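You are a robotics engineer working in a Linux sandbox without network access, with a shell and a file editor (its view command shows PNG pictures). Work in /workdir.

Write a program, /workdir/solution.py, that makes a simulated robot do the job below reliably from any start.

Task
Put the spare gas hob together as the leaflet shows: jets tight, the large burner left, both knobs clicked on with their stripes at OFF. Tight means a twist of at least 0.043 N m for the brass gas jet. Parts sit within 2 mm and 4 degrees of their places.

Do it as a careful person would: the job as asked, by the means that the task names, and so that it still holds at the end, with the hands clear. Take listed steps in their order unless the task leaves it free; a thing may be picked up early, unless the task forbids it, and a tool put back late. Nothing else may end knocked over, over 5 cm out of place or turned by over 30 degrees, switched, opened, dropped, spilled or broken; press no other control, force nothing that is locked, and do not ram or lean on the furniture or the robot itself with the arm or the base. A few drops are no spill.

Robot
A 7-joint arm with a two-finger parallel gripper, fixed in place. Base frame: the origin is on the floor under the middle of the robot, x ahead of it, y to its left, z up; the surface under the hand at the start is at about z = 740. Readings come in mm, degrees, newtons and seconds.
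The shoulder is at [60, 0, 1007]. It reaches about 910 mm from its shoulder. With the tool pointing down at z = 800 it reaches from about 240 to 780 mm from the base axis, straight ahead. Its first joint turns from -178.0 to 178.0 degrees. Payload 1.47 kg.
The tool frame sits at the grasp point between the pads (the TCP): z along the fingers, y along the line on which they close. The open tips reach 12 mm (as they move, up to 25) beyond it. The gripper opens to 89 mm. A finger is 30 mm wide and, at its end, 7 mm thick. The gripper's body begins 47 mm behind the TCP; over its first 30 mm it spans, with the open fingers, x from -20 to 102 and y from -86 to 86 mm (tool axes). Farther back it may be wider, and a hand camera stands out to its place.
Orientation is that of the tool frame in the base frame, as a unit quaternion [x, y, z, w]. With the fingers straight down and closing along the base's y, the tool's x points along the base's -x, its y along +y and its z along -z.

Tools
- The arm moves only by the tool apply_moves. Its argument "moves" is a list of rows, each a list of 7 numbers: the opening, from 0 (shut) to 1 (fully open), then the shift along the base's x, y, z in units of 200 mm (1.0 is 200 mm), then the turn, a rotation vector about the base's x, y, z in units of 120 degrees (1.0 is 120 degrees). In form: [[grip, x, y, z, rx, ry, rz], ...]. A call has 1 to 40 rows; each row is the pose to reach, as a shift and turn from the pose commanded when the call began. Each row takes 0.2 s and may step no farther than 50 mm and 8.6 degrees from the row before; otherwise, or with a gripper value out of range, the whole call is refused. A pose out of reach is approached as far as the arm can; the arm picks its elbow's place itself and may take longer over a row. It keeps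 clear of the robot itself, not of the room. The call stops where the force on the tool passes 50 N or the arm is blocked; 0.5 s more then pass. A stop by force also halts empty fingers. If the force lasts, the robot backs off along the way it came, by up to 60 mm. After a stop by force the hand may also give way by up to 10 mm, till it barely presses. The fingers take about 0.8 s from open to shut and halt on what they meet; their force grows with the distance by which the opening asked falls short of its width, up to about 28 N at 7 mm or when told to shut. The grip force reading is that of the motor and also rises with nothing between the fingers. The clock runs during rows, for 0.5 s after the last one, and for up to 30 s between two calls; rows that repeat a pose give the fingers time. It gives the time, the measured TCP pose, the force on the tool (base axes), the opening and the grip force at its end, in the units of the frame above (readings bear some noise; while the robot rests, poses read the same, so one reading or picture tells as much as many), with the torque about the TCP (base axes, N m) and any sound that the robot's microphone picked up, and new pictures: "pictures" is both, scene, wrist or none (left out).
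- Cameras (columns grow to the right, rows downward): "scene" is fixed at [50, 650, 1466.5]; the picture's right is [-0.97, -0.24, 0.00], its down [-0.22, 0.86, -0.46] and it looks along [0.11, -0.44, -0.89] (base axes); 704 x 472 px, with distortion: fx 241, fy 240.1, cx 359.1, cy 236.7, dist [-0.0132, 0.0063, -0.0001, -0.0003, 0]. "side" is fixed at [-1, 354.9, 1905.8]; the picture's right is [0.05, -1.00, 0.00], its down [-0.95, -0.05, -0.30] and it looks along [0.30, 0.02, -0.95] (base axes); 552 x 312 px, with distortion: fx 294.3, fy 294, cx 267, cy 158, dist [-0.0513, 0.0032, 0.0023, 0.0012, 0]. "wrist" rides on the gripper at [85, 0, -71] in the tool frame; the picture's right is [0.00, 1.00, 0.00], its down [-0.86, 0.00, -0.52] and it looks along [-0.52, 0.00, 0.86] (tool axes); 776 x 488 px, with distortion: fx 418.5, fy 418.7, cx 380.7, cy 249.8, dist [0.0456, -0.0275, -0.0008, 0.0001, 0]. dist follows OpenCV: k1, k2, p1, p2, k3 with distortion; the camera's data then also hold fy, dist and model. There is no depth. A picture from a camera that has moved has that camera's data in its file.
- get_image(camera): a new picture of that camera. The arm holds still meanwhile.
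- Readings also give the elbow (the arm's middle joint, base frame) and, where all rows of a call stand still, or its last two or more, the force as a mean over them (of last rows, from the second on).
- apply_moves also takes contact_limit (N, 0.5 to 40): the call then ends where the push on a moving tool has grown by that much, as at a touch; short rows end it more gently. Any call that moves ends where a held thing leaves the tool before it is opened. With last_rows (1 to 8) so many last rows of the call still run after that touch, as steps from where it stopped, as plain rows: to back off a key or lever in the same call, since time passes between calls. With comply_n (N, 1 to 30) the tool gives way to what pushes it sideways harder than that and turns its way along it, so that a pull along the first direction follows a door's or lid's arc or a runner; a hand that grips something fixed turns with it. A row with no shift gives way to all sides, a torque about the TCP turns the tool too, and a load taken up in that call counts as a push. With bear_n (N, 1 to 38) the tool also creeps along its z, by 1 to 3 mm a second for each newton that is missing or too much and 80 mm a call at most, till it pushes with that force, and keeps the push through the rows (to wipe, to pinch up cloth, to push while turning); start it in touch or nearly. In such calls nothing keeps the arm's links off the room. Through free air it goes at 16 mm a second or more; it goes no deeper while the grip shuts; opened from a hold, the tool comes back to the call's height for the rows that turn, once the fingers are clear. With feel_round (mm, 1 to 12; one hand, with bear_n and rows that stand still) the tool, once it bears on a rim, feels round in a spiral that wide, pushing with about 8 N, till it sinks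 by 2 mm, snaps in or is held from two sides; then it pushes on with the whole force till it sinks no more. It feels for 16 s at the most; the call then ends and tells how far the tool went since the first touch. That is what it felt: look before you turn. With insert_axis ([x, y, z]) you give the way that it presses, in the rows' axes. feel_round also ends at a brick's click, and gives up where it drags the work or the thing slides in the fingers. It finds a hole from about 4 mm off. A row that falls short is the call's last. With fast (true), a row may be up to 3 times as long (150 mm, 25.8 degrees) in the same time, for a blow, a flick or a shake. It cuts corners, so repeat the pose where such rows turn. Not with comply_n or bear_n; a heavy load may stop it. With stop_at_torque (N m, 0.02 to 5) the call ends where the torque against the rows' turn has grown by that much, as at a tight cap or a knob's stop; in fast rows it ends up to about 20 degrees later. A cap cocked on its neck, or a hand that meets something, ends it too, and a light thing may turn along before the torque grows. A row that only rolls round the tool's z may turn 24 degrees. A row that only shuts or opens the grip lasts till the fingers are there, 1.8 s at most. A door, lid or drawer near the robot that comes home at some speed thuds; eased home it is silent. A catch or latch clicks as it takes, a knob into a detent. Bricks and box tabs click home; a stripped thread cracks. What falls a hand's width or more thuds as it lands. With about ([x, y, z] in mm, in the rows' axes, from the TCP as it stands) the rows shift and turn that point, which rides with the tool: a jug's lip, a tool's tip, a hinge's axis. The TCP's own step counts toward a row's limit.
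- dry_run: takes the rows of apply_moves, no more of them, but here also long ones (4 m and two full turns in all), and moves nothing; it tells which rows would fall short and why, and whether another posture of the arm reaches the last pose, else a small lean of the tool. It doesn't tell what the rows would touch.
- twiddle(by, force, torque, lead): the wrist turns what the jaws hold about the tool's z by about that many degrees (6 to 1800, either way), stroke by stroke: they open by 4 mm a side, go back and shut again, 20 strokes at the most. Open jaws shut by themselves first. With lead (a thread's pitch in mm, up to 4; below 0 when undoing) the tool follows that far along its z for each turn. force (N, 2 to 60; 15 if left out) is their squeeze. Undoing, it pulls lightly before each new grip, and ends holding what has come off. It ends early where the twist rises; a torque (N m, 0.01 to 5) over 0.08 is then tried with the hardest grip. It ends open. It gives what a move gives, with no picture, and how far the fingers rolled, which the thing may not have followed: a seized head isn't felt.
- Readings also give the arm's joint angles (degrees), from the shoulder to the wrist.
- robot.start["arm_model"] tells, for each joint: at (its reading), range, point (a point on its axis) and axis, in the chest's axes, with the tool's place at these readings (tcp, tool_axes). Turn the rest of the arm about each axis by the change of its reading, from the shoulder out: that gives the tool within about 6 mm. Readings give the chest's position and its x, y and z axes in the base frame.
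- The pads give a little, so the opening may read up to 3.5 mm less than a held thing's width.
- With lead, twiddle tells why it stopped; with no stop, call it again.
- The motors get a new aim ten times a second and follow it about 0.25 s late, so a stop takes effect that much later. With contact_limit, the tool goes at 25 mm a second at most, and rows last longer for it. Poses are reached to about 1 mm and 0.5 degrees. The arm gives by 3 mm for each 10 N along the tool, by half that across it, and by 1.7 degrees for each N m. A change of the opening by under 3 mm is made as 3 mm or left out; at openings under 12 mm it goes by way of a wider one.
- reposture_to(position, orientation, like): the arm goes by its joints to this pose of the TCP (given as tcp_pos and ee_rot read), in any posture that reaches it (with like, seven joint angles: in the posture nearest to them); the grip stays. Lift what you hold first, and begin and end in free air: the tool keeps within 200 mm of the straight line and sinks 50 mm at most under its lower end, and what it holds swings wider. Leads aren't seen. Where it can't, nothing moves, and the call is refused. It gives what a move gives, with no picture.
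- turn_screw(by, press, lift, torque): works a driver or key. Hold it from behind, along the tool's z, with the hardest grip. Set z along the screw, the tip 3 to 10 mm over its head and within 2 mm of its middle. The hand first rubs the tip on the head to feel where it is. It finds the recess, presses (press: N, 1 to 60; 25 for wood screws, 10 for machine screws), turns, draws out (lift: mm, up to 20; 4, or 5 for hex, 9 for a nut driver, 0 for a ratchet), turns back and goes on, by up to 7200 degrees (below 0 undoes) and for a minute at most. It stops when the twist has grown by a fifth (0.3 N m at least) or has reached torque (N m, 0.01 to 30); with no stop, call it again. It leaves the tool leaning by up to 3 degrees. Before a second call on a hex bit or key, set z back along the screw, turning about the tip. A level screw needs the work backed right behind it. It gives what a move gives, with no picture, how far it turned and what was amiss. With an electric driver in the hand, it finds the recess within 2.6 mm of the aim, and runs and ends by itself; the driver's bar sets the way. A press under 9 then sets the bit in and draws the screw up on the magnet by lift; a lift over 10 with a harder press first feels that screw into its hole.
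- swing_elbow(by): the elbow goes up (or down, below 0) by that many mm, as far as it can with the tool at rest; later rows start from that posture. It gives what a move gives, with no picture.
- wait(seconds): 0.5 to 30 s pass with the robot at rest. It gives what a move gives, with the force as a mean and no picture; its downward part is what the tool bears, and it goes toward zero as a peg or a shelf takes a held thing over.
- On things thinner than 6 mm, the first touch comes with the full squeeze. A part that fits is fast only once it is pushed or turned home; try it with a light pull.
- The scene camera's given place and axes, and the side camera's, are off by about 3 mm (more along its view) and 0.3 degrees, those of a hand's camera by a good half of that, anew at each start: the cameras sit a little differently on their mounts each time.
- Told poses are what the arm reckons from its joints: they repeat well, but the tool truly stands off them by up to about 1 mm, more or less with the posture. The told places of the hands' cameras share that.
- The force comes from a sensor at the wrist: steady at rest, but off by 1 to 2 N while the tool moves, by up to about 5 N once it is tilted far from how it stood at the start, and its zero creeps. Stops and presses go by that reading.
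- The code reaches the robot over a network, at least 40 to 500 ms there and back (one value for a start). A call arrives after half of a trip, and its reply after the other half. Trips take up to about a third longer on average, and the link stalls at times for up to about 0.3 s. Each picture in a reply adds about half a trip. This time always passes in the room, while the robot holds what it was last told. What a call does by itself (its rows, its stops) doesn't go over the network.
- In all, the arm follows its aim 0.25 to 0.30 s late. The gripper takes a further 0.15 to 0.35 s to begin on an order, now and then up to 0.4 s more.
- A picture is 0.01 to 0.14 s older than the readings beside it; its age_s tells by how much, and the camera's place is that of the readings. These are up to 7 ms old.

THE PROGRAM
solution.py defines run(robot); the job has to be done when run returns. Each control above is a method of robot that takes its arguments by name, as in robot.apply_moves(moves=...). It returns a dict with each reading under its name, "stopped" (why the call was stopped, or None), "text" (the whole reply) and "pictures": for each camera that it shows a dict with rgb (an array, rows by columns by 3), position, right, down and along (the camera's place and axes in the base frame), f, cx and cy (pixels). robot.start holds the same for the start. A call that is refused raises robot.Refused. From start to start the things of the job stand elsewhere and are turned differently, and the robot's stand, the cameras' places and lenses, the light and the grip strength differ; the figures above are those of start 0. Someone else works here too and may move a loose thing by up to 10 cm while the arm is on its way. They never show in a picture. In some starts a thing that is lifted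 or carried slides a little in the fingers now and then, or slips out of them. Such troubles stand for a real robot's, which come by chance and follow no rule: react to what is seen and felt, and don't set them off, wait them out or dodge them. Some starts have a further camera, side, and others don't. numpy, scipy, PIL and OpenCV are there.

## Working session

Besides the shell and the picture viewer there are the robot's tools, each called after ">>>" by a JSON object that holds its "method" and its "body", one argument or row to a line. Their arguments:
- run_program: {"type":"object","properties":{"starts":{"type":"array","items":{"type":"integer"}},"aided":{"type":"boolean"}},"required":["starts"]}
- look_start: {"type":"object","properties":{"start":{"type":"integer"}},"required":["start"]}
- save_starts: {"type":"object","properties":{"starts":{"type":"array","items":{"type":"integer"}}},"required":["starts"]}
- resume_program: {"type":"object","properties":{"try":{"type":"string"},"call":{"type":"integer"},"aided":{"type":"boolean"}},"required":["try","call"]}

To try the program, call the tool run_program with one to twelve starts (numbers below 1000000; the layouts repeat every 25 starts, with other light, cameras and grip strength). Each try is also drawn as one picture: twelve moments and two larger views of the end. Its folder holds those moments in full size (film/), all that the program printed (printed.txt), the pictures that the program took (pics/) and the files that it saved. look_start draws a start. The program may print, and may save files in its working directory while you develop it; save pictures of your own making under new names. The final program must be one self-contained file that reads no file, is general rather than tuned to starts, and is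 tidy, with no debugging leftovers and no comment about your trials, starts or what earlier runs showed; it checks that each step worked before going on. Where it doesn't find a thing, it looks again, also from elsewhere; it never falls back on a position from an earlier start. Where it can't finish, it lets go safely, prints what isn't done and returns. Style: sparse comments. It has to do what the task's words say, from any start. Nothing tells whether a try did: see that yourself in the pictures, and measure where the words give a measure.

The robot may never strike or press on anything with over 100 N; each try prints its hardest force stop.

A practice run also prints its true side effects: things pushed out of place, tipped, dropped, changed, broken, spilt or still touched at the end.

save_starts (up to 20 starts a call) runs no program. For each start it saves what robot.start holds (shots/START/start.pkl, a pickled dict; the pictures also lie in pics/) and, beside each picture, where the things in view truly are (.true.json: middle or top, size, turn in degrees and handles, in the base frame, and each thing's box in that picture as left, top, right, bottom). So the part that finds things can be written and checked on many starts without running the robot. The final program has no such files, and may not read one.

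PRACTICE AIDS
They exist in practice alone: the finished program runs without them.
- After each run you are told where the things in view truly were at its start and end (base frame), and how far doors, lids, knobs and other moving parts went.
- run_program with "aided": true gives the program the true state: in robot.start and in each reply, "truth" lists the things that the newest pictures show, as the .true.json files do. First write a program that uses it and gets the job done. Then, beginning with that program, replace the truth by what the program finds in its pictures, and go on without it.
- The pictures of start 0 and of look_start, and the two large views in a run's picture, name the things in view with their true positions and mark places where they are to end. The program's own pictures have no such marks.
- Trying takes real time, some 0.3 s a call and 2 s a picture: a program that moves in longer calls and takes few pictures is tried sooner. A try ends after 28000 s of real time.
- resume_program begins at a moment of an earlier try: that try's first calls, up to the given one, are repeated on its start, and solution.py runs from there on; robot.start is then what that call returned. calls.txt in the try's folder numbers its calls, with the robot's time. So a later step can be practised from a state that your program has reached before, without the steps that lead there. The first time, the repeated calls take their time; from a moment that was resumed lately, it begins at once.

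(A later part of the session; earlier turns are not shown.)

```bash
cd /workdir && cat src/f_job.py | head -420
```

```text
LEFT, RIGHT = -1, 1
STEPS = ([(part, side) for part in (JET, TUBE, RING) for side in (LEFT, RIGHT)]
         + [(LARGE_CROWN, LEFT), (SMALL_CROWN, RIGHT), (LARGE_CAP, LEFT), (SMALL_CAP, RIGHT)]
         + [(part, side) for part in (SUPPORT, KNOB) for side in (LEFT, RIGHT)])
SURVEY = ((-430, -10), (-400, -220), (-140, -230), (140, -230), (400, -220), (430, -10))
REST = vec(0, -105, 0)

# Per kind of part: height of the finger tips over its foot, room for each open finger,
# how high over its seat it may first touch, and the least score in a close picture.
Handling = namedtuple('Handling', 'tips room entry score')
HANDLING = {'jet': Handling(5, 5, 7, .4), 'tube': Handling(8, 5, 19, .4), 'ring': Handling(5.5, 5.5, 27, .6),
            'crown': Handling(3, 6, 10, .4), 'cap': Handling(7, 6, 8, .7), 'support': Handling(44, 7, 10, .6),
            'knob': Handling(14, 6, 11, .4)}


def handling(part):
    return HANDLING[part.name.split()[-1]]


def is_upright(pose):
    return pose.R[2, 2] > .9


def hand_points(opening):
    """The corners of the fingers, the body and the camera in the tool frame."""
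    fingers = [(x, side * (opening / 2 + y), tip(opening) - back) for x in (-15, 0, 15) for side in (-1, 1)
               for y, back in ((0, 0), (7, 0), (10, 20), (15, 32), (20, 42), (26, 51), (33, 60))]
    body = [(x, y, -47) for x in np.linspace(-20, 105, 8) for y in np.linspace(-1, 1, 9) * (86 if x < 30 else 40)]
    return np.array(fingers + body)


def gripping(point, R, width):
    """The hand's pose that has point between its finger tips, near their lower corner if the hand leans."""
    back = 11 * np.clip((R[:, 0] @ UP) / .4, -1, 1)
    return Pose(point + UP * (15 - abs(back)) * abs(R[2, 0]) - R @ vec(-back, 0, tip(width)), R)


class Job:
    def __init__(self, robot):
        self.robot, self.arm = robot, Arm(robot)
        self.fix, self.hob, self.held = np.zeros(6), None, None
        self.surveyed, self.fitted, self.leads = [], [], []
        self.setbacks = 0

    # Places

    def on_hob(self, place):
        return self.hob.p + self.hob.R @ place

    def in_hob_frame(self, p):
        return (p - self.hob.p) @ self.hob.R

    @property
    def back(self):
        return bearing(self.hob.R[:, 1])

    def place_of(self, part, side):
        p = self.on_hob(vec(side * BURNER_X, SPINDLE_Y if part is KNOB else 0, part.seat))
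        return Pose(p, Rz(self.back))

    def over_hob(self, p, margin=0.):
        q, (x0, x1, y0, y1) = self.in_hob_frame(p), HOB_BODY
        return (q[..., 0] > x0 - margin) & (q[..., 0] < x1 + margin) & (q[..., 1] > y0 - margin) & (q[..., 1] < y1 + margin)

    @property
    def headroom(self):
        """The height above which nothing stands on the table or the hob."""
        return HOB_TOP + max([11] + [part.seat + part.height for part, _ in self.fitted])

    def intrusion(self, hand, opening):
        """How deep the hand would reach into the hob, the fitted supports, the leaflet or past the table's ends."""
        q = self.in_hob_frame(hand_points(opening) @ hand.R.T + hand.p)
        x0, x1, y0, y1 = HOB_BODY
        blocks = [(x0 - 2, x1 + 2, y0 - 2, y1 + 2, .3)]
        blocks += [(side * BURNER_X - 79, side * BURNER_X + 79, -79, 79, 59) for part, side in self.fitted if part is SUPPORT]
        x, y, z = q.T
        depths = [np.min([x - b[0], b[1] - x, y - b[2], b[3] - y, b[4] - z], 0) for b in blocks]
        depths += [np.minimum(300 - abs(x), y - 150 - .35 * z), abs(x) - 660]
        return max(0., np.max(depths))

    # Looking

    def snap(self):
        picture = self.robot.get_image(camera='wrist')['pictures']['wrist']
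        return View(picture, self.arm.measured, self.arm.width, self.fix)

    def viewpoint(self, target, distance, twist=0., pitch=25):
        """A pose within reach from which the camera looks at target, from as straight above as it can."""
        side = 1 if self.in_hob_frame(target)[0] > 0 else -1
        for lean in range(pitch, 60, 5):
            for swing in (0, 30, -30, 60, -60, 90):
                R = tool(azimuth(target) + twist + side * swing, lean)
                pose = Pose(target - R @ (GAZE * distance + CAMERA), R)
                pose = Pose(at_height(pose.p, max(pose.p[2], 822)), R)
                if within_reach(pose, 12) and self.intrusion(pose, 89) == 0:
                    return pose
        raise Trouble('cannot get a view of it')

    def look_at(self, target, distance, twist=0., pitch=25):
        pose = self.viewpoint(target, distance, twist, pitch)
        self.arm.rise(self.headroom + 42)
        self.arm.opening = 89
        self.arm.travel(pose, self.headroom + 42)
        return self.snap()

    def find_hob(self):
        start = self.robot.start
        views = [View(picture, self.arm.measured if name == 'wrist' else None) for name, picture in start['pictures'].items()]
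        for direction in (None, 0, -25, 25, -50, 50):
            if direction is not None:
                self.arm.unfold(direction)
                self.arm.go(SHOULDER + Rz(direction) @ vec(400, 0, 100), tool(direction, 45))
                views = [self.snap()]
            self.hob = guess_hob(views)
            if self.hob is not None:
                self.arm.unfold(azimuth(self.hob.p))
                if self.locate_hob():
                    return
        raise Trouble('the hob is not to be seen')

    def locate_hob(self):
        """Finds the hob afresh by its words, from higher up if need be."""
        for distance, twist in ((250, 0), (330, 0), (330, 50), (330, -50)):
            view = self.look_at(self.on_hob(vec(20, -100, 0)), distance, twist)
            rough = search_words(view, self.hob)
            sightings = read_words(view, rough) if rough else []
            if len(sightings) >= 2 and np.ptp([place[0] for _, place, _ in sightings]) > 100:
                self.hob = fit_hob(sightings, rough)[0]
                return True
        return False

    def calibrate(self):
        """Views of the words from several sides tell how the hand camera really sits."""
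        sightings = []
        for twist, pitch, distance in ((0, 25, 190), (80, 25, 230), (80, 0, 210), (0, 0, 180), (-80, 0, 210), (-80, 25, 230)):
            sightings += read_words(self.look_at(self.on_hob(vec(20, -103, 0)), distance, twist, pitch), self.hob)
        if len(sightings) >= 10:
            hob, fix, misses = fit_hob(sightings, self.hob, self.fix)
            if np.median(misses) < 1:
                self.hob, self.fix = hob, fix

    def hob_unmoved(self, view):
        misses = [norm(view.project(self.on_hob(place)) - pixel) * norm(self.on_hob(place) - view.eye) / view.data['f']
                  for _, place, pixel in read_words(view, self.hob)]
        return bool(misses) and np.median(misses) < 1.6

    def track_hob(self, view):
        sightings = read_words(view, self.hob)
        if len(sightings) >= 2 and np.ptp([place[0] for _, place, _ in sightings]) > 100:
            hob, _, misses = fit_hob(sightings, self.hob)
            if misses.max() < 1:
                self.hob = hob
                return True
        return self.hob_unmoved(view)

    def survey(self, shift=0.):
        places = [vec(x + shift * np.sign(x), y + shift, TABLE - HOB_TOP) for x, y in SURVEY]
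        self.surveyed = [self.look_at(self.on_hob(place), 350) for place in places]

    def sightings(self, view, part, half):
        """Loose parts of a kind in a picture, on the table or on the hob, best first."""
        found = []
        for level in (TABLE, HOB_TOP):
            centre = view.eye + view.axes[2] * (level - view.eye[2]) / view.axes[2][2]
            if level == HOB_TOP and not self.over_hob(centre, 40):
                continue
            crowns = [pose.p for kind in (LARGE_CROWN, SMALL_CROWN) if part is JET or part is TUBE
                      for score, pose in spot(view, kind, centre, half) if score > .4]
            for score, pose in spot(view, part, centre, half):
                x, y, _ = self.in_hob_frame(pose.p)
                if level == TABLE:
                    hidden = self.over_hob(pose.p + (view.eye - pose.p) * (HOB_TOP - TABLE - part.face) / (view.eye[2] - TABLE))
                    loose = not hidden and not self.over_hob(pose.p, 4) and not (170 < x < 215 and 10 < y < 60)
                    loose = loose and abs(x) < 680 and -380 < y < (160 if abs(x) < 280 else 300)
                else:
                    taken = [self.place_of(*fitted).p for fitted in self.fitted if fitted[0] is part]
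                    loose = self.over_hob(pose.p) and all(norm((p - pose.p)[:2]) > 15 for p in taken)
                if loose and all(norm((p - pose.p)[:2]) > 38 for p in crowns):
                    found.append((score, pose))
        return sorted(found, key=lambda f: -f[0])

    def examine(self, part, p):
        """Looks closely round p. Returns the part's exact pose and the picture, or None."""
        for attempt in range(4):
            distance = {'pan support': 255, 'drip ring': 205}.get(part.name, 185 if p[2] < HOB_TOP - 20 else 160)
            view = self.look_at(p, distance, twist=35 * (attempt // 2))
            found = [pose for score, pose in self.sightings(view, part, 180) if score > handling(part).score]
            if not found:
                return None
            pose = min(found, key=lambda pose: norm(pose.p - p))
            if norm(pose.p - p) < 30:
                exact = measure(view, part, pose)
                if exact is not None:
                    return exact, view
            p = pose.p
        return None

    def find(self, part, side):
        """The pose of a loose part of this kind, and a close picture of it."""
        leads, self.leads = self.leads, []
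        for search in range(4):
            for p in leads:
                found = self.examine(part, p)
                if found:
                    return found
            if search:
                self.survey(shift=(0, 50, -40)[search - 1])
                self.surveyed.append(self.look_at(self.on_hob(vec(0, -30, 0)), 300))
            ranked = [(min(score, .8) + .1 * np.tanh(side * self.in_hob_frame(pose.p)[0] / 200), pose.p)
                      for view in self.surveyed for score, pose in self.sightings(view, part, 320)
                      if score > .75 * handling(part).score]
            leads = []
            for _, p in sorted(ranked, key=lambda r: -r[0]):
                if len(leads) < 4 and all(norm(p - other) > 25 for other in leads):
                    leads.append(p)
        raise GaveUp(f'the {part.name} is not to be found')

    # Gripping

    def clutter(self, view, hand, width, opening, level):
        """How much that is not bare table lies where the open fingers come down."""
        if level > TABLE + 20:
            return 0.
        x, y = np.meshgrid(np.linspace(-20, 20, 11), np.linspace(width / 2 + 4, opening / 2 + 24, 10))
        weight = np.tile(ramp(y, opening / 2 + 26, opening / 2 + 8), (2, 1))
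        R = Rz(heading_of(hand.R))
        foot = at_height(hand.p + hand.R[:, 2] * tip(opening), level + 10)
        points = foot + np.tile(x, (2, 1))[..., None] * R[:, 0] + np.vstack([y, -y])[..., None] * R[:, 1]
        rgb, seen = view.sample(view.project(points))
        return float(((1 - materials(rgb)['red']) * seen * weight).sum() / weight.sum())

    def grasps(self, part, pose):
        """Ways to grip a part as (cost, hand pose)."""
        foot, radial, tips = pose.p, azimuth(pose.p), handling(part).tips
        for pitch in (0, 10, 20, 30, 38):
            if part is JET and not is_upright(pose):
                middle = pose.p + pose.R[:, 2] * 9
                for heading in (bearing(pose.R[:, 2]), bearing(-pose.R[:, 2])):
                    for roll, shift in ((0, 0), (0, 8), (0, -8), (15, 0), (-15, 0), (28, 0), (-28, 0)):
                        hand = gripping(middle - UP * (5.8 - abs(roll) / 5) + along(heading) * shift, tool(heading, pitch), 14)
                        tilt = turn(along(heading) * roll)
                        yield (pitch + abs(roll) + abs(shift) + abs(wrap(heading - radial)) / 20,
                               Pose(middle + tilt @ (hand.p - middle), tilt @ hand.R))
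            elif part is KNOB or part is SUPPORT:
                for swing in (0, 180) if part is KNOB else (0, 90, 180, 270):
                    heading = bearing(pose.R[:, 0]) + swing
                    point = foot + UP * tips - along(heading) * (42 if part is SUPPORT else 0)
                    cost = swing / 3 if part is KNOB else abs(wrap(heading - radial)) / 6
                    yield 6 * pitch + cost, gripping(point, tool(heading, pitch), part.width)
            else:
                for swing in range(-135, 136, 15):
                    R = tool(radial + swing, pitch)
                    for offset in (-54.5, 54.5) if part is RING else (0,):
                        cost = pitch * (5 if part is RING or part is JET else 1) + abs(swing) / 15
                        yield cost, gripping(foot + UP * tips + R[:, 1] * offset, R, part.width)

    def choose_grasp(self, part, pose, view):
        opening = part.width + 2 * handling(part).room
        ranked = []
        for cost, hand in self.grasps(part, pose):
            if within_reach(hand) and within_reach(Pose(at_height(hand.p, self.headroom + 45), hand.R), 0):
                level = TABLE if pose.p[2] < HOB_TOP - 20 else HOB_TOP
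                cost += 30 * self.intrusion(hand, opening)
                cost += 150 * self.clutter(view, hand, part.width, opening, level) * (part is not SUPPORT and part is not KNOB)
                ranked.append((cost, hand))
        if not ranked:
            raise Trouble(f'the {part.name} is out of reach')
        ranked.sort(key=lambda r: r[0])
        close = [hand for cost, hand in ranked if cost < ranked[0][0] + 12]
        return close[int(self.setbacks) % len(close)]

    def still_there(self, view, part, pose):
        if part is JET:
            middle = pose.p + pose.R[:, 2] * 9
            seen = brass_middle(view, middle, 8)
            return seen is not None and norm(seen - middle) < 4
        now, share = fit_outline(view, part.outline, pose, on_level(part))
        return share > .4 and norm(now.p - pose.p) < 3

    def pick(self, part, pose, hand):
        arm = self.arm
        level = TABLE if pose.p[2] < HOB_TOP - 20 else HOB_TOP
        self.leads = [at_height(pose.p, level)]
        arm.opening = part.width + 2 * handling(part).room
        above = Pose(hand.p + UP * (part.height - handling(part).tips + 14), hand.R)
        arm.travel(above, max(above.p[2], self.headroom + 42))
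        if not self.still_there(self.snap(), part, pose):
            raise Trouble(f'the {part.name} is no longer where it was')
        if arm.lower(hand.p[2], limit=3, step=2.5):
            if arm.p[2] > hand.p[2] + 2.5:
                raise Trouble(f'the fingers met something beside the {part.name}')
            arm.go(arm.p + UP * 1.1)
        arm.grip(0)
        if not max(part.width - 3, 1) < arm.width < part.width + 2.5:
            raise Trouble(f'the fingers did not get the {part.name}')
        inside = arm.R.T @ (pose.p - arm.p)
        if is_upright(pose):
            inside[1] = np.sign(inside[1]) * 54 if part is RING else 0
        self.held = Held(part, inside, arm.R.T @ pose.R)

    def holding_at(self, p, R):
        """The hand's pose that puts the held part's foot at p."""
        return Pose(p - R @ self.held.p, R)

    def carry(self, foot, R):
        """Brings the held part over foot, clear of everything."""
        height = self.holding_at(at_height(foot, self.headroom + 20), R).p[2]
        self.arm.travel(Pose(at_height(self.holding_at(foot, R).p, height), R), height)
        if self.arm.width < max(self.held.part.width - 3, 1):
            raise Trouble(f'the {self.held.part.name} is no longer in the fingers')

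    def let_go(self):
        self.arm.grip(min(self.arm.width + 9, 89))
        self.held = None

    def set_down(self, foot, R, drop=0.):
        """Puts the held part down on a level place; drop: how far it reaches below its foot."""
        self.carry(foot, R)
        z = self.holding_at(foot, R).p[2] + drop
        self.arm.go(at_height(self.arm.p, z + 8))
        self.arm.lower(z - 4)
        self.leads = [foot.copy()]
        self.let_go()

    def turned(self, swing):
        return Rz(swing) @ self.arm.R

    # Getting a part ready

    def lay_jet(self, pose, view):
        """Lays a jet on the hob with its bore to the left, where the hand has room to lie low."""
        self.pick(JET, pose, self.choose_grasp(JET, pose, view))
        heading = heading_of(self.arm.R) + self.back + 90 - bearing(-pose.R[:, 2])
        R = tool(heading)
        middle = self.held.p + self.held.R[:, 2] * 9
        self.held = Held(JET, middle * (1, 0, 1), self.held.R)
        self.set_down(self.on_hob(REST), R, drop=7)

    def tip_jet(self, pose):
        """Stands a lying jet up on its bore, or lays one down that stands on its nozzle."""
        arm, middle = self.arm, pose.p + pose.R[:, 2] * 9
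        self.leads = [at_height(middle, HOB_TOP)]
        if abs(pose.R[2, 2]) < .5:
            heading, pitches, heights = bearing(-pose.R[:, 2]), (70, -20), (7, 9)
            R = tool(heading, 70)
            hand = Pose(at_height(middle, HOB_TOP + 1) - along(heading) * 3 - R @ vec(-15, 0, 24.9), R)
        else:
            heading, pitches, heights = self.back + 90, (-20, 70), (9, 7)
            R = tool(heading, -20)
            hand = Pose(at_height(middle, HOB_TOP + 12) + along(heading) * 6 - R @ vec(-15, 0, 24.9), R)
        arm.opening = 26
        arm.travel(Pose(hand.p + UP * 22, R), hand.p[2] + 45)
        if not self.still_there(self.snap(), JET, pose):
            raise Trouble('the jet is no longer where it was')
        if arm.lower(hand.p[2] - 3 * (pitches[0] > 0)):
            arm.go(arm.p + UP * 1.1)
        arm.grip(0)
        if not 11 < arm.width < 16:
            raise Trouble('the fingers did not get the jet')
        self.held = Held(JET, arm.R.T @ (middle - arm.p) * (1, 0, 1), np.eye(3))
        arm.go(arm.p + UP * 25)
        R = tool(heading, pitches[1])
        arm.go(*self.holding_at(at_height(middle, HOB_TOP + 32), R))
        arm.go(*self.holding_at(at_height(middle, HOB_TOP + heights[1] + 5), R))
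        arm.lower(arm.p[2] - 10)
        arm.grip(26)
        self.held = None
        arm.go(arm.p + UP * 40)

    def draw_support_near(self, pose):
        """Slides a support that is too far off for an upright hand toward the robot."""
        self.pick(SUPPORT, pose, self.choose_grasp(SUPPORT, pose, None))

    # Fitting

    def in_hand(self, view):
        """Where the held part now seems to sit in the hand, supposing it at the same height."""
        held, (p, R) = self.held, view.hand
        ahead, across = along(heading_of(R)), R[:, 1]
        give = np.array([[*ahead * 5, 0, 0, 0], [*across, 0, 0, 0], [0, 0, 0, *across * 3]])
        pose, share = fit_outline(view, held.part.outline, Pose(p + R @ held.p, R @ held.R), give)
        return Held(held.part, R.T @ (pose.p - p), R.T @ pose.R), share

    def aim(self, part, side):
        """The hand's pose that puts the held part in its place."""
        place = self.place_of(part, side)
        if part is KNOB or part is SUPPORT:
            return self.holding_at(place.p, self.turned(self.back - heading_of(self.arm.R)))
        poses = [self.holding_at(place.p, self.turned(azimuth(place.p) + twist - heading_of(self.arm.R)))
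                 for twist in (0, 30, -30, 60, -60)]
        return next((pose for pose in poses if within_reach(pose, 12)), poses[0])

    def lower_home(self, part, z):
        """Lowers the held part to its seat, feeling for the way in where it catches. Returns how far short it is."""
        arm = self.arm
        arm.go(at_height(arm.p, z + handling(part).entry + 3))
        arm.lower(z - 2)
        for reach in (2, 3.5):
            if arm.p[2] < z + (4.2 if part is JET else 2.4 if part is KNOB else 1.5):
                break
            arm.send([Pose(arm.p, arm.R)] * 3, bear_n=4, feel_round=reach, insert_axis=[0, 0, -1])
            arm.lower(z - 2)
        return arm.p[2] - z

    def screw_on(self, z):
        arm = self.arm
        start = arm.R
        for _ in range(2):
            arm.send([Pose(arm.p, Rz(-12 * k) @ arm.R) for k in range(1, 6)], bear_n=3)
        bottom = arm.p[2]
        if not arm.go(arm.p + UP * 4, step=1, contact_limit=3):
            raise Trouble('the jet has not caught its thread')
        arm.go(at_height(arm.p, bottom))
        arm.grip(22)
        self.held = None
        arm.go(arm.p, start)
        for _ in range(4):
            arm.adopt(self.robot.twiddle(by=900, force=15, torque=.07, lead=1.))
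```

```bash
cd /workdir && cat src/f_job.py | tail -n +421; cat src/dev.py; cat lib.py
```

```text
            if 'rose to the torque' in arm.reply['text']:
                break
            if arm.reply['stopped']:
                raise Trouble(arm.reply['stopped'])
        arm.opening = arm.width
        rest = self.robot.wait(seconds=.5)['moment'][2]
        arm.grip(0)
        twist = 0.
        for _ in range(8):
            arm.send([Pose(arm.p, Rz(-2.5) @ arm.R)] * 2)
            twist = arm.reply['moment'][2] - rest
            if twist > .065:
                break
        arm.grip(22)
        if twist <= .065 or arm.p[2] > z + 1.8:
            raise Trouble('the jet is not tight on its seat')

    def click_on(self, z):
        for force in (12, 20, 28, 38):
            self.arm.lower(self.arm.p[2] - 16, limit=force, step=1)
            if 'snap' in self.arm.reply['text'] or 'click' in self.arm.reply['text']:
                self.arm.go(at_height(self.arm.p, z + .5), step=2)
                return
        self.arm.go(at_height(self.arm.p, z + 3), step=2)
        raise Trouble('the knob did not click on')

    def put_in_place(self, part, side):
        arm = self.arm
        self.held, _ = before, _ = self.in_hand(self.snap())
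        hand = self.aim(part, side)
        self.carry(self.place_of(part, side).p, hand.R)
        view = self.snap()
        now, share = self.in_hand(view)
        if not self.hob_unmoved(view):
            pass
        self.leads = [at_height(self.place_of(part, side).p, HOB_TOP)]
        short = self.lower_home(part, hand.p[2])
        if short > (4.2 if part is JET else 3 if part is KNOB else 7 if part is SUPPORT else 2):
            raise Trouble(f'the {part.name} does not go down on its seat')
        if part is JET:
            self.screw_on(hand.p[2])
        else:
            if part is KNOB:
                self.click_on(hand.p[2])
            self.let_go()
        arm.rise(arm.p[2] + 35)

    def sits_right(self, part, side):
        view = self.look_at(self.on_hob(vec(side * 50, -95 if part is KNOB else -45, 0)), 215)
        self.track_hob(view)
        place = self.place_of(part, side)
        pose, share = fit_outline(view, part.outline, place, on_level(part))
        return share > .4 and norm(pose.p - place.p) < 2 and norm(rotvec(pose.R @ place.R.T)) < 4

    def recover(self):
        """Leaves the hand empty and in free air."""
        arm = self.arm
        if self.held and arm.width > max(self.held.part.width - 3, 1):
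            home = self.on_hob(REST)
            self.set_down(home, arm.R)
        elif self.held:
            self.leads = [at_height(arm.p, HOB_TOP if self.over_hob(arm.p) else TABLE)]
            self.held = None
        elif arm.opening == 0:
            self.let_go()
        arm.rise(self.headroom + 42)

    def fit(self, part, side):
        self.leads, self.setbacks = [], 0
        while self.setbacks < 8:
            try:
                pose, view = self.find(part, side)
                if part is JET and not is_upright(pose):
                    ready = norm((pose.p - self.on_hob(REST))[:2]) < 35 and pose.R[:, 2] @ self.hob.R[:, 0] > .9
                    if ready or pose.R[2, 2] < -.9:
                        self.tip_jet(pose)
                    else:
                        self.lay_jet(pose, view)
                    self.setbacks += .25
                    continue
                hand = self.choose_grasp(part, pose, view)
                self.pick(part, pose, hand)
                if part is KNOB and self.held.R[0, 0] < 0:
                    self.set_down(self.on_hob(REST), self.turned(self.back + 90 - heading_of(hand.R)))
                    continue
                self.put_in_place(part, side)
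                if self.sits_right(part, side):
                    return
                raise Trouble(f'the {part.name} does not sit right')
            except Trouble as trouble:
                print(trouble)
                self.setbacks += 1
                self.recover()
        raise GaveUp(f'the {part.name} would not go on')

    def run(self):
        self.find_hob()
        self.calibrate()
        self.survey()
        for part, side in STEPS:
            self.fit(part, side)
            self.fitted.append((part, side))
        self.arm.rise(950)


def run(robot):
    job = Job(robot)
    try:
        job.run()
    except (Trouble, GaveUp, robot.Refused) as trouble:
        print(trouble)
    for part, side in STEPS:
        if (part, side) not in job.fitted:
            print(f"Not done: the {'left' if side == LEFT else 'right'} {part.name}")


# ---- development hooks, not part of the final program
import pickle, sys, traceback, functools, time as _time
_LOG = open('log.txt', 'w'); _S = dict(n=0, pic=0, job=None, T=[], t=0)
def log(*a): print(*a, file=_LOG, flush=True)
def _r(x, k=1): return np.round(np.asarray(x, float), k).tolist()
def _where():
    names = [f.name for f in traceback.extract_stack() if f.name not in ('w', 'call', '<module>', 'send', '_where', '<genexpr>', '<listcomp>', 'run', 'fit')]
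    return '.'.join(names[-3:])
_KNOWN = ('time', 'tcp_pos', 'ee_rot', 'force:', 'moment', 'width', 'grasp_force', 'joint angles', 'elbow', 'chest', 'joints allow', 'mean force')
class Proxy:
    def __init__(s, r): s._r = r; s.start = r.start; s.Refused = r.Refused
    def __getattr__(s, name):
        def call(**kw):
            _S['n'] += 1
            try: r = getattr(s._r, name)(**kw)
            except Exception as e: log(_S['n'], name, 'REFUSED', e); raise
            if name == 'get_image':
                _S['T'] = r.get('truth', []); _S['pic'] += 1; j = _S['job']; im = dict(r['pictures'][kw['camera']])
                im['rgb'] = cv2.imencode('.png', np.ascontiguousarray(im['rgb']))[1]
                pickle.dump(dict(im=im, hand=tuple(j.arm.measured), w=j.arm.width, fix=j.fix, hob=j.hob and tuple(j.hob), T=_S['T'], where=_where(),
                                 held=j.held and (j.held.part.name, j.held.p, j.held.R), fitted=[(p.name, q) for p, q in j.fitted]), open(f"v{_S['n']:04d}.pkl", 'wb'))
                log(_S['n'], 'PIC', _where())
            else:
                ex = [t for t in r['text'].split('\n') if not t.startswith(_KNOWN)]
                ex = ' '.join(ex).replace("the force on the tool changed by as much as was asked; the commanded pose now lies on the row's line, as far along as the tool got", 'TOUCH').replace('; the commanded pose is now the measured one', '')
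                _S['t'] = r['time']
                log(_S['n'], _where() if name == 'apply_moves' else name, 't', r['time'], r['tcp_pos'], 'F', r['force'], 'Mz', r['moment'][2], 'w', r['width'], 'q', np.round(r['joint angles']).astype(int).tolist(), ex)
            return r
        return call
def _true(part, p):
    T = [t for t in _S['T'] if part.name.split()[-1] == t['name'].split()[-1]]
    return min(T, key=lambda t: norm(vec(*t['centre']) - p)) if T else None
def _vs(part, pose):
    c = pose.p + pose.R[:, 2] * part.height / 2; t = _true(part, c)
    return '' if t is None else f"err {_r(c - t['centre'])} true tilt {t['tilt']} yaw {t['yaw']} mine {bearing(pose.R[:, 0]):.1f}"
def _hook(name, f):
    old = getattr(Job, name)
    @functools.wraps(old)
    def w(self, *a, **k):
        try: out = old(self, *a, **k)
        except (Trouble, GaveUp) as e:
            if not getattr(e, 'told', 0): e.told = 1; log('!!', name, e)
            raise
        try: t = f(self, out, *a, **k)
        except Exception as e: t = 'hook failed ' + repr(e)
        if t is not None: log('##', name, t)
        return out
    setattr(Job, name, w)
def _hob(j):
    T = [t for t in _S['T'] if t['name'] == 'spare gas hob']
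    s = f'{_r(j.hob.p)} {j.back - 90:.2f}'
    if T: R = Rz(T[0]['yaw']); s += f" err {_r((j.hob.p - at_height(T[0]['centre'], 790) - R @ [-11.2, 30.9, 0])[:2])} {wrap(j.back - 90 - T[0]['yaw']):.2f}"
    return s
_hook('locate_hob', lambda j, o: f'{o} {_hob(j)}')
_hook('calibrate', lambda j, o: f'{_r(j.fix, 2)} {_hob(j)}')
_hook('track_hob', lambda j, o, v: f'{o} {len(read_words(v, j.hob))} {_hob(j)}')
_hook('hob_unmoved', lambda j, o, v: f'{o} {len(read_words(v, j.hob))}')
_hook('examine', lambda j, o, part, p, *a, **k: f'{part.name} at {_r(j.in_hob_frame(p), 0)} -> ' + ('None' if not o else f'{_r(o[0].p)} up {o[0].R[2, 2]:.0f} {_vs(part, o[0])}'))
_hook('choose_grasp', lambda j, o, part, *a: f'twist {wrap(heading_of(o.R) - azimuth(o.p)):.0f} pitch {np.degrees(np.arcsin(o.R[2, 0])):.0f} roll {np.degrees(np.arcsin(o.R[2, 1])):.0f} slack {slack(*o):.0f} intr {j.intrusion(o, part.width + 12):.0f}')
def _inhand(j, o, v):
    h, share = o; p, R = v.hand; t = _true(h.part, p)
    s = f'{h.part.name} shift {_r(h.p - j.held.p)} tilt {rotvec(h.R @ j.held.R.T)[1]:.1f} share {share:.2f}'
    if t: s += f" TRUE shift {_r(R.T @ (t['centre'] - p) - j.held.p - j.held.R[:, 2] * h.part.height / 2)} tilt {t['tilt']}"
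    return s
_hook('in_hand', _inhand)
_hook('lower_home', lambda j, o, *a: f'short {o:.1f}')
def _sits(j, o, part, side):
    pl = j.place_of(part, side); t = _true(part, pl.p + UP * part.height / 2)
    return f"{part.name} {side} {o} " + ('' if not t else f"{_vs(part, pl)} z {t['foot_top_z']}")
_hook('sits_right', _sits)
_hook('fit', lambda j, o, part, side: f"DONE {part.name} {side} setbacks {j.setbacks} t {_S['t']} cpu {_time.process_time():.0f}")
_init = Job.__init__
def _new(self, robot): _S['job'] = self; _init(self, robot)
Job.__init__ = _new
_run = run
def run(robot):
    _run(Proxy(robot)); print('calls', _S['n'], 'pictures', _S['pic'], 'time', _S['t'])
import glob,json,pickle,time,sys
exec(''.join(open(f'/workdir/src/{n}.py').read() for n in ('a_geom','c_vision','d_hob','e_parts')))
from vw import grid
def load(f): return pickle.load(open(f,'rb'))
KINDS={'brass gas jet':JET,'mixing tube':TUBE,'steel drip ring':RING,'large burner crown':LARGE_CROWN,'small burner crown':SMALL_CROWN,'large burner cap':LARGE_CAP,'small burner cap':SMALL_CAP,'iron pan support':SUPPORT,'black gas knob':KNOB}
def draw(v,outline,pose,half,size=220,g=.7):
    c=pose.p+pose.R@outline[:,:3].mean(0); u=v.project(c); s=size/(2*half*v.data['f']/((c-v.eye)@v.axes[2]))
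    M=np.array([[s,0,size/2-s*u[0]],[0,s,size/2-s*u[1]]])
    a=(255*(cv2.warpAffine(v.data['rgb'][...,::-1],M,(size,size),flags=cv2.INTER_CUBIC)/255.)**g).astype(np.uint8)
    N=outline[:,3:6]@pose.R.T; f=((v.eye-pose.p-outline[:,:3]@pose.R.T)*N).sum(1)>0
    for q in v.project(pose.p+(outline[:,:3]-np.outer(outline[:,6]*f,UP))@pose.R.T):
        x,y=(M@[*q,1]).round().astype(int)
        if 0<=x<size and 0<=y<size: a[y:y+2,x:x+2]=(0,255,0)
    return a
def label(a,t,y=12): cv2.putText(a,t,(2,y),0,.42,(0,0,0),3); cv2.putText(a,t,(2,y),0,.42,(0,255,255)); return a
PARTS={p.name:p for p in KINDS.values()}
def getview(f):
    d=load(f); im=dict(d['im']); im['rgb']=cv2.imdecode(im['rgb'],1)
    v=View(im,Pose(*d['hand']),d['w'],d['fix']); v.d=d; v.hob=d['hob'] and Pose(*d['hob']); v.n=f[-8:-4]; return v
def pics(run,key=''):
    out=[]
    for l in open(glob.glob(f'/workdir/runs/{run}*/log.txt')[0]):
        if ' PIC ' in l and key in l: out.append(glob.glob(f'/workdir/runs/{run}*/v{int(l.split()[0]):04d}.pkl')[0])
    return out
def small(v,k=.6,g=.8): return label(cv2.resize((255*(v.data['rgb'][...,::-1]/255.)**g).astype(np.uint8),None,fx=k,fy=k,interpolation=cv2.INTER_AREA),v.n+' '+v.d['where'])
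```

```bash
cd /workdir && ls runs/ && grep -E '^(##|!!)' runs/018_start1/log.txt | cut -c1-200
```

```text
003_start0
004_start0
005_start0
006_start0
007_start0
008_start0
009_start0
010_start0
011_start0
012_start0
013_start0
014_start0
015_start0
016_start0
017_start1
017_start10
017_start13
017_start3
018_start1
## locate_hob True [438.7, 451.1, 790.0] -44.83 err [0.8, -1.7] 0.17
## calibrate [-1.38, -0.28, 1.07, -0.05, -0.12, 0.06] [437.9, 450.3, 790.0] -44.83 err [-0.1, -2.4] 0.17
## examine jet at [13.0, -196.0, -50.0] -> [299.8, 299.3, 747.0] up 0 err [0.0, -1.0, 0.0] true tilt 90 yaw 24.0 mine -156.0
## choose_grasp twist -27 pitch 0 roll 0 slack 332 intr 0
## examine jet at [-0.0, -105.0, 0.0] -> [357.0, 381.4, 797.0] up 0 err [0.5, -0.9, 0.0] true tilt 90 yaw -135.0 mine 136.0
## examine jet at [0.0, -106.0, 0.0] -> [363.9, 374.7, 790.0] up 1 err [-0.1, -1.3, 0.0] true tilt 0 yaw 148.0 mine 0.0
## choose_grasp twist 0 pitch 0 roll 0 slack 237 intr 0
## in_hand jet shift [-0.1, -0.4, -0.0] tilt -0.3 share 1.00 TRUE shift [0.4, -1.3, 0.4] tilt 0
## in_hand jet shift [-0.8, -0.7, 0.0] tilt -0.5 share 0.89 TRUE shift [0.2, -1.2, -0.1] tilt 0
## hob_unmoved False 1
## lower_home short 3.5
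## hob_unmoved True 2
## track_hob True 2 [437.9, 450.3, 790.0] -44.83 err [-0.1, -2.4] 0.17
## sits_right jet -1 True err [0.5, -0.6, 0.0] true tilt 0 yaw 117.0 mine 45.2 z [790.0, 808.0]
## fit DONE jet -1 setbacks 0.5 t 211.4 cpu 8
## examine jet at [13.0, -196.0, -50.0] -> None
## examine jet at [179.0, -184.0, -50.0] -> [439.1, 199.3, 747.0] up 0 err [0.7, -2.0, 0.0] true tilt 90 yaw -134.0 mine 44.0
## choose_grasp twist 17 pitch 0 roll 0 slack 304 intr 0
## examine jet at [-0.0, -105.0, 0.0] -> [358.4, 382.3, 797.0] up 0 err [0.9, -1.0, -0.0] true tilt 90 yaw 45.0 mine 136.0
## examine jet at [1.0, -104.0, 0.0] -> [364.4, 376.7, 790.0] up 1 err [0.4, -0.3, 0.0] true tilt 0 yaw 125.0 mine 0.0
## choose_grasp twist 0 pitch 0 roll 0 slack 235 intr 0
## in_hand jet shift [-0.5, -0.5, 0.0] tilt -0.4 share 0.96 TRUE shift [-0.1, -0.8, -0.1] tilt 0
## in_hand jet shift [-0.4, 0.2, -0.0] tilt -0.8 share 0.85 TRUE shift [0.8, -0.0, -0.1] tilt 0
## hob_unmoved True 1
## lower_home short 3.0
## hob_unmoved True 1
## track_hob True 1 [437.9, 450.3, 790.0] -44.83 err [-0.1, -1.4] 0.17
## sits_right jet 1 True err [0.3, -0.7, 0.0] true tilt 0 yaw 115.0 mine 45.2 z [790.0, 808.0]
## fit DONE jet 1 setbacks 0.5 t 394.1 cpu 15
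## examine mixing tube at [-441.0, -157.0, -50.0] -> [14.0, 650.8, 740.0] up 1 err [1.0, -0.2, 0.0] true tilt 0 yaw -105.0 mine 0.0
## choose_grasp twist 0 pitch 0 roll 0 slack 71 intr 0
## in_hand mixing tube shift [-0.0, -0.2, -0.0] tilt -0.4 share 1.00 TRUE shift [0.0, -0.8, -0.4] tilt 0
## in_hand mixing tube shift [0.2, 0.9, 0.0] tilt 0.3 share 0.96 TRUE shift [0.3, 0.2, 0.4] tilt 0
## hob_unmoved True 1
## lower_home short -0.3
## hob_unmoved True 1
## track_hob True 1 [437.9, 450.3, 790.0] -44.83 err [-0.1, -1.4] 0.17
## sits_right mixing tube -1 True err [0.5, -1.6, 0.0] true tilt 0 yaw -140.0 mine 45.2 z [790.0, 816.0]
## fit DONE mixing tube -1 setbacks 0 t 432.9 cpu 21
## examine mixing tube at [-43.0, -213.0, -50.0] -> [257.4, 329.7, 740.0] up 1 err [0.4, -0.3, 0.0] true tilt 0 yaw -179.0 mine 0.0
## choose_grasp twist -0 pitch 0 roll 0 slack 339 intr 0
## in_hand mixing tube shift [-1.3, -0.3, 0.0] tilt -0.9 share 1.00 TRUE shift [0.7, -0.7, -0.6] tilt 0
## in_hand mixing tube shift [0.5, 0.0, -0.0] tilt -0.1 share 1.00 TRUE shift [1.7, -0.9, -1.0] tilt 0
## hob_unmoved True 1
## lower_home short -1.3
## hob_unmoved True 1
## track_hob True 1 [437.9, 450.3, 790.0] -44.83 err [-0.1, -1.4] 0.17
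## sits_right mixing tube 1 True err [1.3, -1.7, 0.0] true tilt 0 yaw 163.0 mine 45.2 z [790.0, 816.0]
## fit DONE mixing tube 1 setbacks 0 t 476.6 cpu 27
## examine drip ring at [-336.0, -147.0, -50.0] -> [96.1, 583.3, 740.0] up 1 err [1.1, -0.7, 0.5] true tilt 0 yaw -45.0 mine 0.0
## choose_grasp twist 5 pitch 0 roll 0 slack 137 intr 0
## in_hand drip ring shift [1.0, 0.1, 0.0] tilt 0.0 share 0.95 TRUE shift [1.5, -0.9, 0.1] tilt 0
## in_hand drip ring shift [0.4, 0.2, 0.0] tilt 0.5 share 0.81 TRUE shift [-0.1, -0.8, 1.0] tilt 0
## hob_unmoved False 0
## lower_home short 0.3
## hob_unmoved True 1
## track_hob True 1 [437.9, 450.3, 790.0] -44.83 err [-0.1, -1.4] 0.17
## sits_right drip ring -1 True err [-0.5, -0.6, 0.5] true tilt 0 yaw -73.0 mine 45.2 z [790.0, 805.0]
## fit DONE drip ring -1 setbacks 0 t 529.8 cpu 29
## examine drip ring at [305.0, -125.0, -50.0] -> [565.6, 146.2, 740.0] up 1 err [-0.4, -0.8, 0.5] true tilt 0 yaw -39.0 mine 0.0
## choose_grasp twist 6 pitch 0 roll 0 slack 195 intr 0
## in_hand drip ring shift [0.9, 0.7, -0.0] tilt 0.7 share 0.94 TRUE shift [0.7, -0.4, 0.3] tilt 0
## in_hand drip ring shift [-1.0, -1.0, -0.0] tilt -0.6 share 0.70 TRUE shift [-1.0, -2.6, 1.0] tilt 1
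## hob_unmoved False 0
## lower_home short 0.5
## hob_unmoved True 1
## track_hob True 1 [437.9, 450.3, 790.0] -44.83 err [-0.1, -1.4] 0.17
## sits_right drip ring 1 True err [-0.7, -0.7, 0.5] true tilt 0 yaw -13.0 mine 45.2 z [790.0, 805.0]
## fit DONE drip ring 1 setbacks 0 t 567.0 cpu 31
## examine large crown at [519.0, -194.0, -50.0] -> [669.8, -53.7, 740.0] up 1 err [-0.2, -1.7, 0.0] true tilt 0 yaw -146.0 mine 0.0
## choose_grasp twist 0 pitch 0 roll 0 slack 112 intr 0
## in_hand large crown shift [-0.4, 0.2, 0.0] tilt -0.7 share 0.92 TRUE shift [0.3, -1.5, -0.2] tilt 0
## in_hand large crown shift [0.5, -2.2, 0.0] tilt 1.4 share 0.92 TRUE shift [0.3, -2.4, 0.9] tilt 0
## hob_unmoved False 0
## lower_home short -0.2
## hob_unmoved True 2
## track_hob True 2 [437.9, 450.3, 790.0] -44.83 err [-0.1, -1.4] 0.17
## sits_right large crown -1 True err [0.5, -1.6, 0.0] true tilt 0 yaw -82.0 mine 45.2 z [808.0, 826.0]
## fit DONE large crown -1 setbacks 0 t 603.2 cpu 33
## examine small crown at [-502.0, -197.0, -50.0] -> [-57.1, 664.5, 740.0] up 1 err [0.9, -0.5, 0.0] true tilt 0 yaw -144.0 mine 0.0
## choose_grasp twist 0 pitch 0 roll 0 slack 49 intr 0
## in_hand small crown shift [0.9, -0.6, 0.0] tilt -0.3 share 0.92 TRUE shift [1.0, -0.9, 0.4] tilt 0
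## in_hand small crown shift [-0.6, -0.1, -0.0] tilt 0.1 share 0.94 TRUE shift [-0.8, -0.6, 0.4] tilt 0
## hob_unmoved True 1
## lower_home short 0.4
## hob_unmoved True 1
## track_hob True 1 [437.9, 450.3, 790.0] -44.83 err [-0.1, -1.4] 0.17
## sits_right small crown 1 True err [0.3, -0.7, 0.0] true tilt 0 yaw 158.0 mine 45.2 z [808.0, 826.0]
## fit DONE small crown 1 setbacks 0 t 638.3 cpu 35
## examine large cap at [427.0, -215.0, -50.0] -> [588.8, -1.6, 740.0] up 1 err [-0.2, -0.6, -0.5] true tilt 0 yaw -32.0 mine 0.0
## choose_grasp twist 0 pitch 0 roll 0 slack 195 intr 0
## in_hand large cap shift [0.2, 0.5, 0.0] tilt -1.6 share 0.86 TRUE shift [0.2, -1.0, -0.7] tilt 0
## in_hand large cap shift [-0.8, -1.5, -0.0] tilt 0.4 share 0.73 TRUE shift [0.2, -2.3, -0.4] tilt 0
## hob_unmoved False 0
## lower_home short 0.2
## hob_unmoved True 2
## track_hob True 2 [437.9, 450.3, 790.0] -44.83 err [-0.1, -1.4] 0.17
## sits_right large cap -1 True err [0.5, -1.6, -0.5] true tilt 0 yaw 27.0 mine 45.2 z [820.0, 835.0]
## fit DONE large cap -1 setbacks 0 t 668.0 cpu 37
## examine small cap at [-317.0, -266.0, -50.0] -> [25.3, 485.2, 740.0] up 1 err [0.3, -0.8, -0.5] true tilt 0 yaw -44.0 mine 0.0
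## choose_grasp twist -45 pitch 20 roll 0 slack 291 intr 0
## in_hand small cap shift [0.6, -0.2, 0.2] tilt 0.8 share 0.86 TRUE shift [0.6, -0.9, -0.3] tilt 0
## in_hand small cap shift [-0.4, 0.2, -0.1] tilt 0.7 share 0.78 TRUE shift [0.3, -0.2, -0.0] tilt 0
## hob_unmoved True 1
## lower_home short 0.2
## hob_unmoved True 1
## track_hob True 1 [437.9, 450.3, 790.0] -44.83 err [-0.1, -1.4] 0.17
## sits_right small cap 1 True err [0.3, -0.7, -0.5] true tilt 0 yaw -51.0 mine 45.2 z [820.0, 835.0]
## fit DONE small cap 1 setbacks 0 t 701.1 cpu 39
## examine pan support at [-358.0, 35.0, -50.0] -> [208.4, 726.5, 740.0] up 1 err [1.4, -1.5, 0.0] true tilt 0 yaw 13.0 mine 13.3
## choose_grasp twist 26 pitch 0 roll 0 slack 18 intr 0
## in_hand pan support shift [0.1, 0.9, -0.0] tilt -0.3 share 0.58 TRUE shift [2.0, -0.4, -0.6] tilt 0
## in_hand pan support shift [-0.3, -0.6, 0.0] tilt 0.3 share 0.59 TRUE shift [1.1, -1.6, -0.8] tilt 0
## hob_unmoved True 2
## lower_home short 0.8
## hob_unmoved True 1
## track_hob True 1 [437.9, 450.3, 790.0] -44.83 err [-0.1, -1.4] 0.17
## sits_right pan support -1 True err [0.5, -1.6, 0.0] true tilt 0 yaw -45.0 mine 45.2 z [790.0, 846.0]
## fit DONE pan support -1 setbacks 0 t 731.3 cpu 45
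## examine pan support at [387.0, 58.0, -50.0] -> [751.5, 219.8, 740.0] up 1 err [-0.5, -1.2, 0.0] true tilt 0 yaw -32.0 mine 57.8
## choose_grasp twist 42 pitch 0 roll 0 slack 28 intr 0
## in_hand pan support shift [0.6, -0.1, 0.0] tilt -0.9 share 0.60 TRUE shift [1.3, -0.6, 0.0] tilt 0
## in_hand pan support shift [-0.5, 0.5, 0.0] tilt 0.0 share 0.69 TRUE shift [0.4, -0.9, -0.1] tilt 0
## hob_unmoved True 1
## lower_home short 0.3
## hob_unmoved False 0
## track_hob False 0 [437.9, 450.3, 790.0] -44.83 err [-0.1, -1.4] 0.17
## sits_right pan support 1 True err [0.3, -1.7, 0.0] true tilt 0 yaw -44.0 mine 45.2 z [790.0, 846.0]
## fit DONE pan support 1 setbacks 0 t 764.6 cpu 50
## examine knob at [-313.0, -288.0, -50.0] -> None
## examine knob at [133.0, -229.0, -50.0] -> [369.4, 195.2, 740.0] up 1 err [-0.6, -0.8, 0.5] true tilt 0 yaw 120.0 mine -150.0
## choose_grasp twist -2 pitch 0 roll 0 slack 358 intr 0
## examine knob at [-0.0, -105.0, 0.0] -> [363.0, 376.1, 790.0] up 1 err [0.0, -0.9, 0.5] true tilt 0 yaw -135.0 mine -45.2
## choose_grasp twist -96 pitch 0 roll 0 slack 235 intr 3
## in_hand knob shift [2.9, -0.2, -0.0] tilt 4.2 share 0.90 TRUE shift [-1.1, -0.5, -0.4] tilt 0
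## in_hand knob shift [-0.1, -0.2, -0.0] tilt -0.4 share 0.86 TRUE shift [-1.9, -0.9, 0.6] tilt 0
## hob_unmoved True 1
## lower_home short 1.6
## track_hob True 4 [437.7, 449.8, 790.0] -44.80 err [-0.3, -1.9] 0.20
## sits_right knob -1 True err [0.1, -1.9, 0.5] true tilt 0 yaw -45.0 mine 45.2 z [792.0, 819.0]
## fit DONE knob -1 setbacks 0 t 864.5 cpu 69
## examine knob at [132.0, -229.0, -50.0] -> None
## examine knob at [-313.0, -287.0, -50.0] -> None
## examine knob at [-180.0, -242.0, -50.0] -> [139.3, 404.7, 740.0] up 1 err [0.3, -1.3, 0.5] true tilt 0 yaw 143.0 mine -127.3
## choose_grasp twist 154 pitch 0 roll 0 slack 311 intr 0
## in_hand knob shift [2.3, -0.2, 0.0] tilt 4.8 share 0.86 TRUE shift [-1.1, 1.0, -1.0] tilt 0
## in_hand knob shift [-1.0, -0.3, -0.0] tilt 0.3 share 0.85 TRUE shift [-2.1, -0.4, -1.0] tilt 0
## hob_unmoved True 1
## lower_home short 0.8
## track_hob True 2 [437.9, 449.7, 790.0] -44.93 err [-0.0, -2.0] 0.07
## sits_right knob 1 True err [-0.2, -2.0, 0.5] true tilt 0 yaw -45.0 mine 45.1 z [792.0, 819.0]
## fit DONE knob 1 setbacks 0 t 955.9 cpu 87
```

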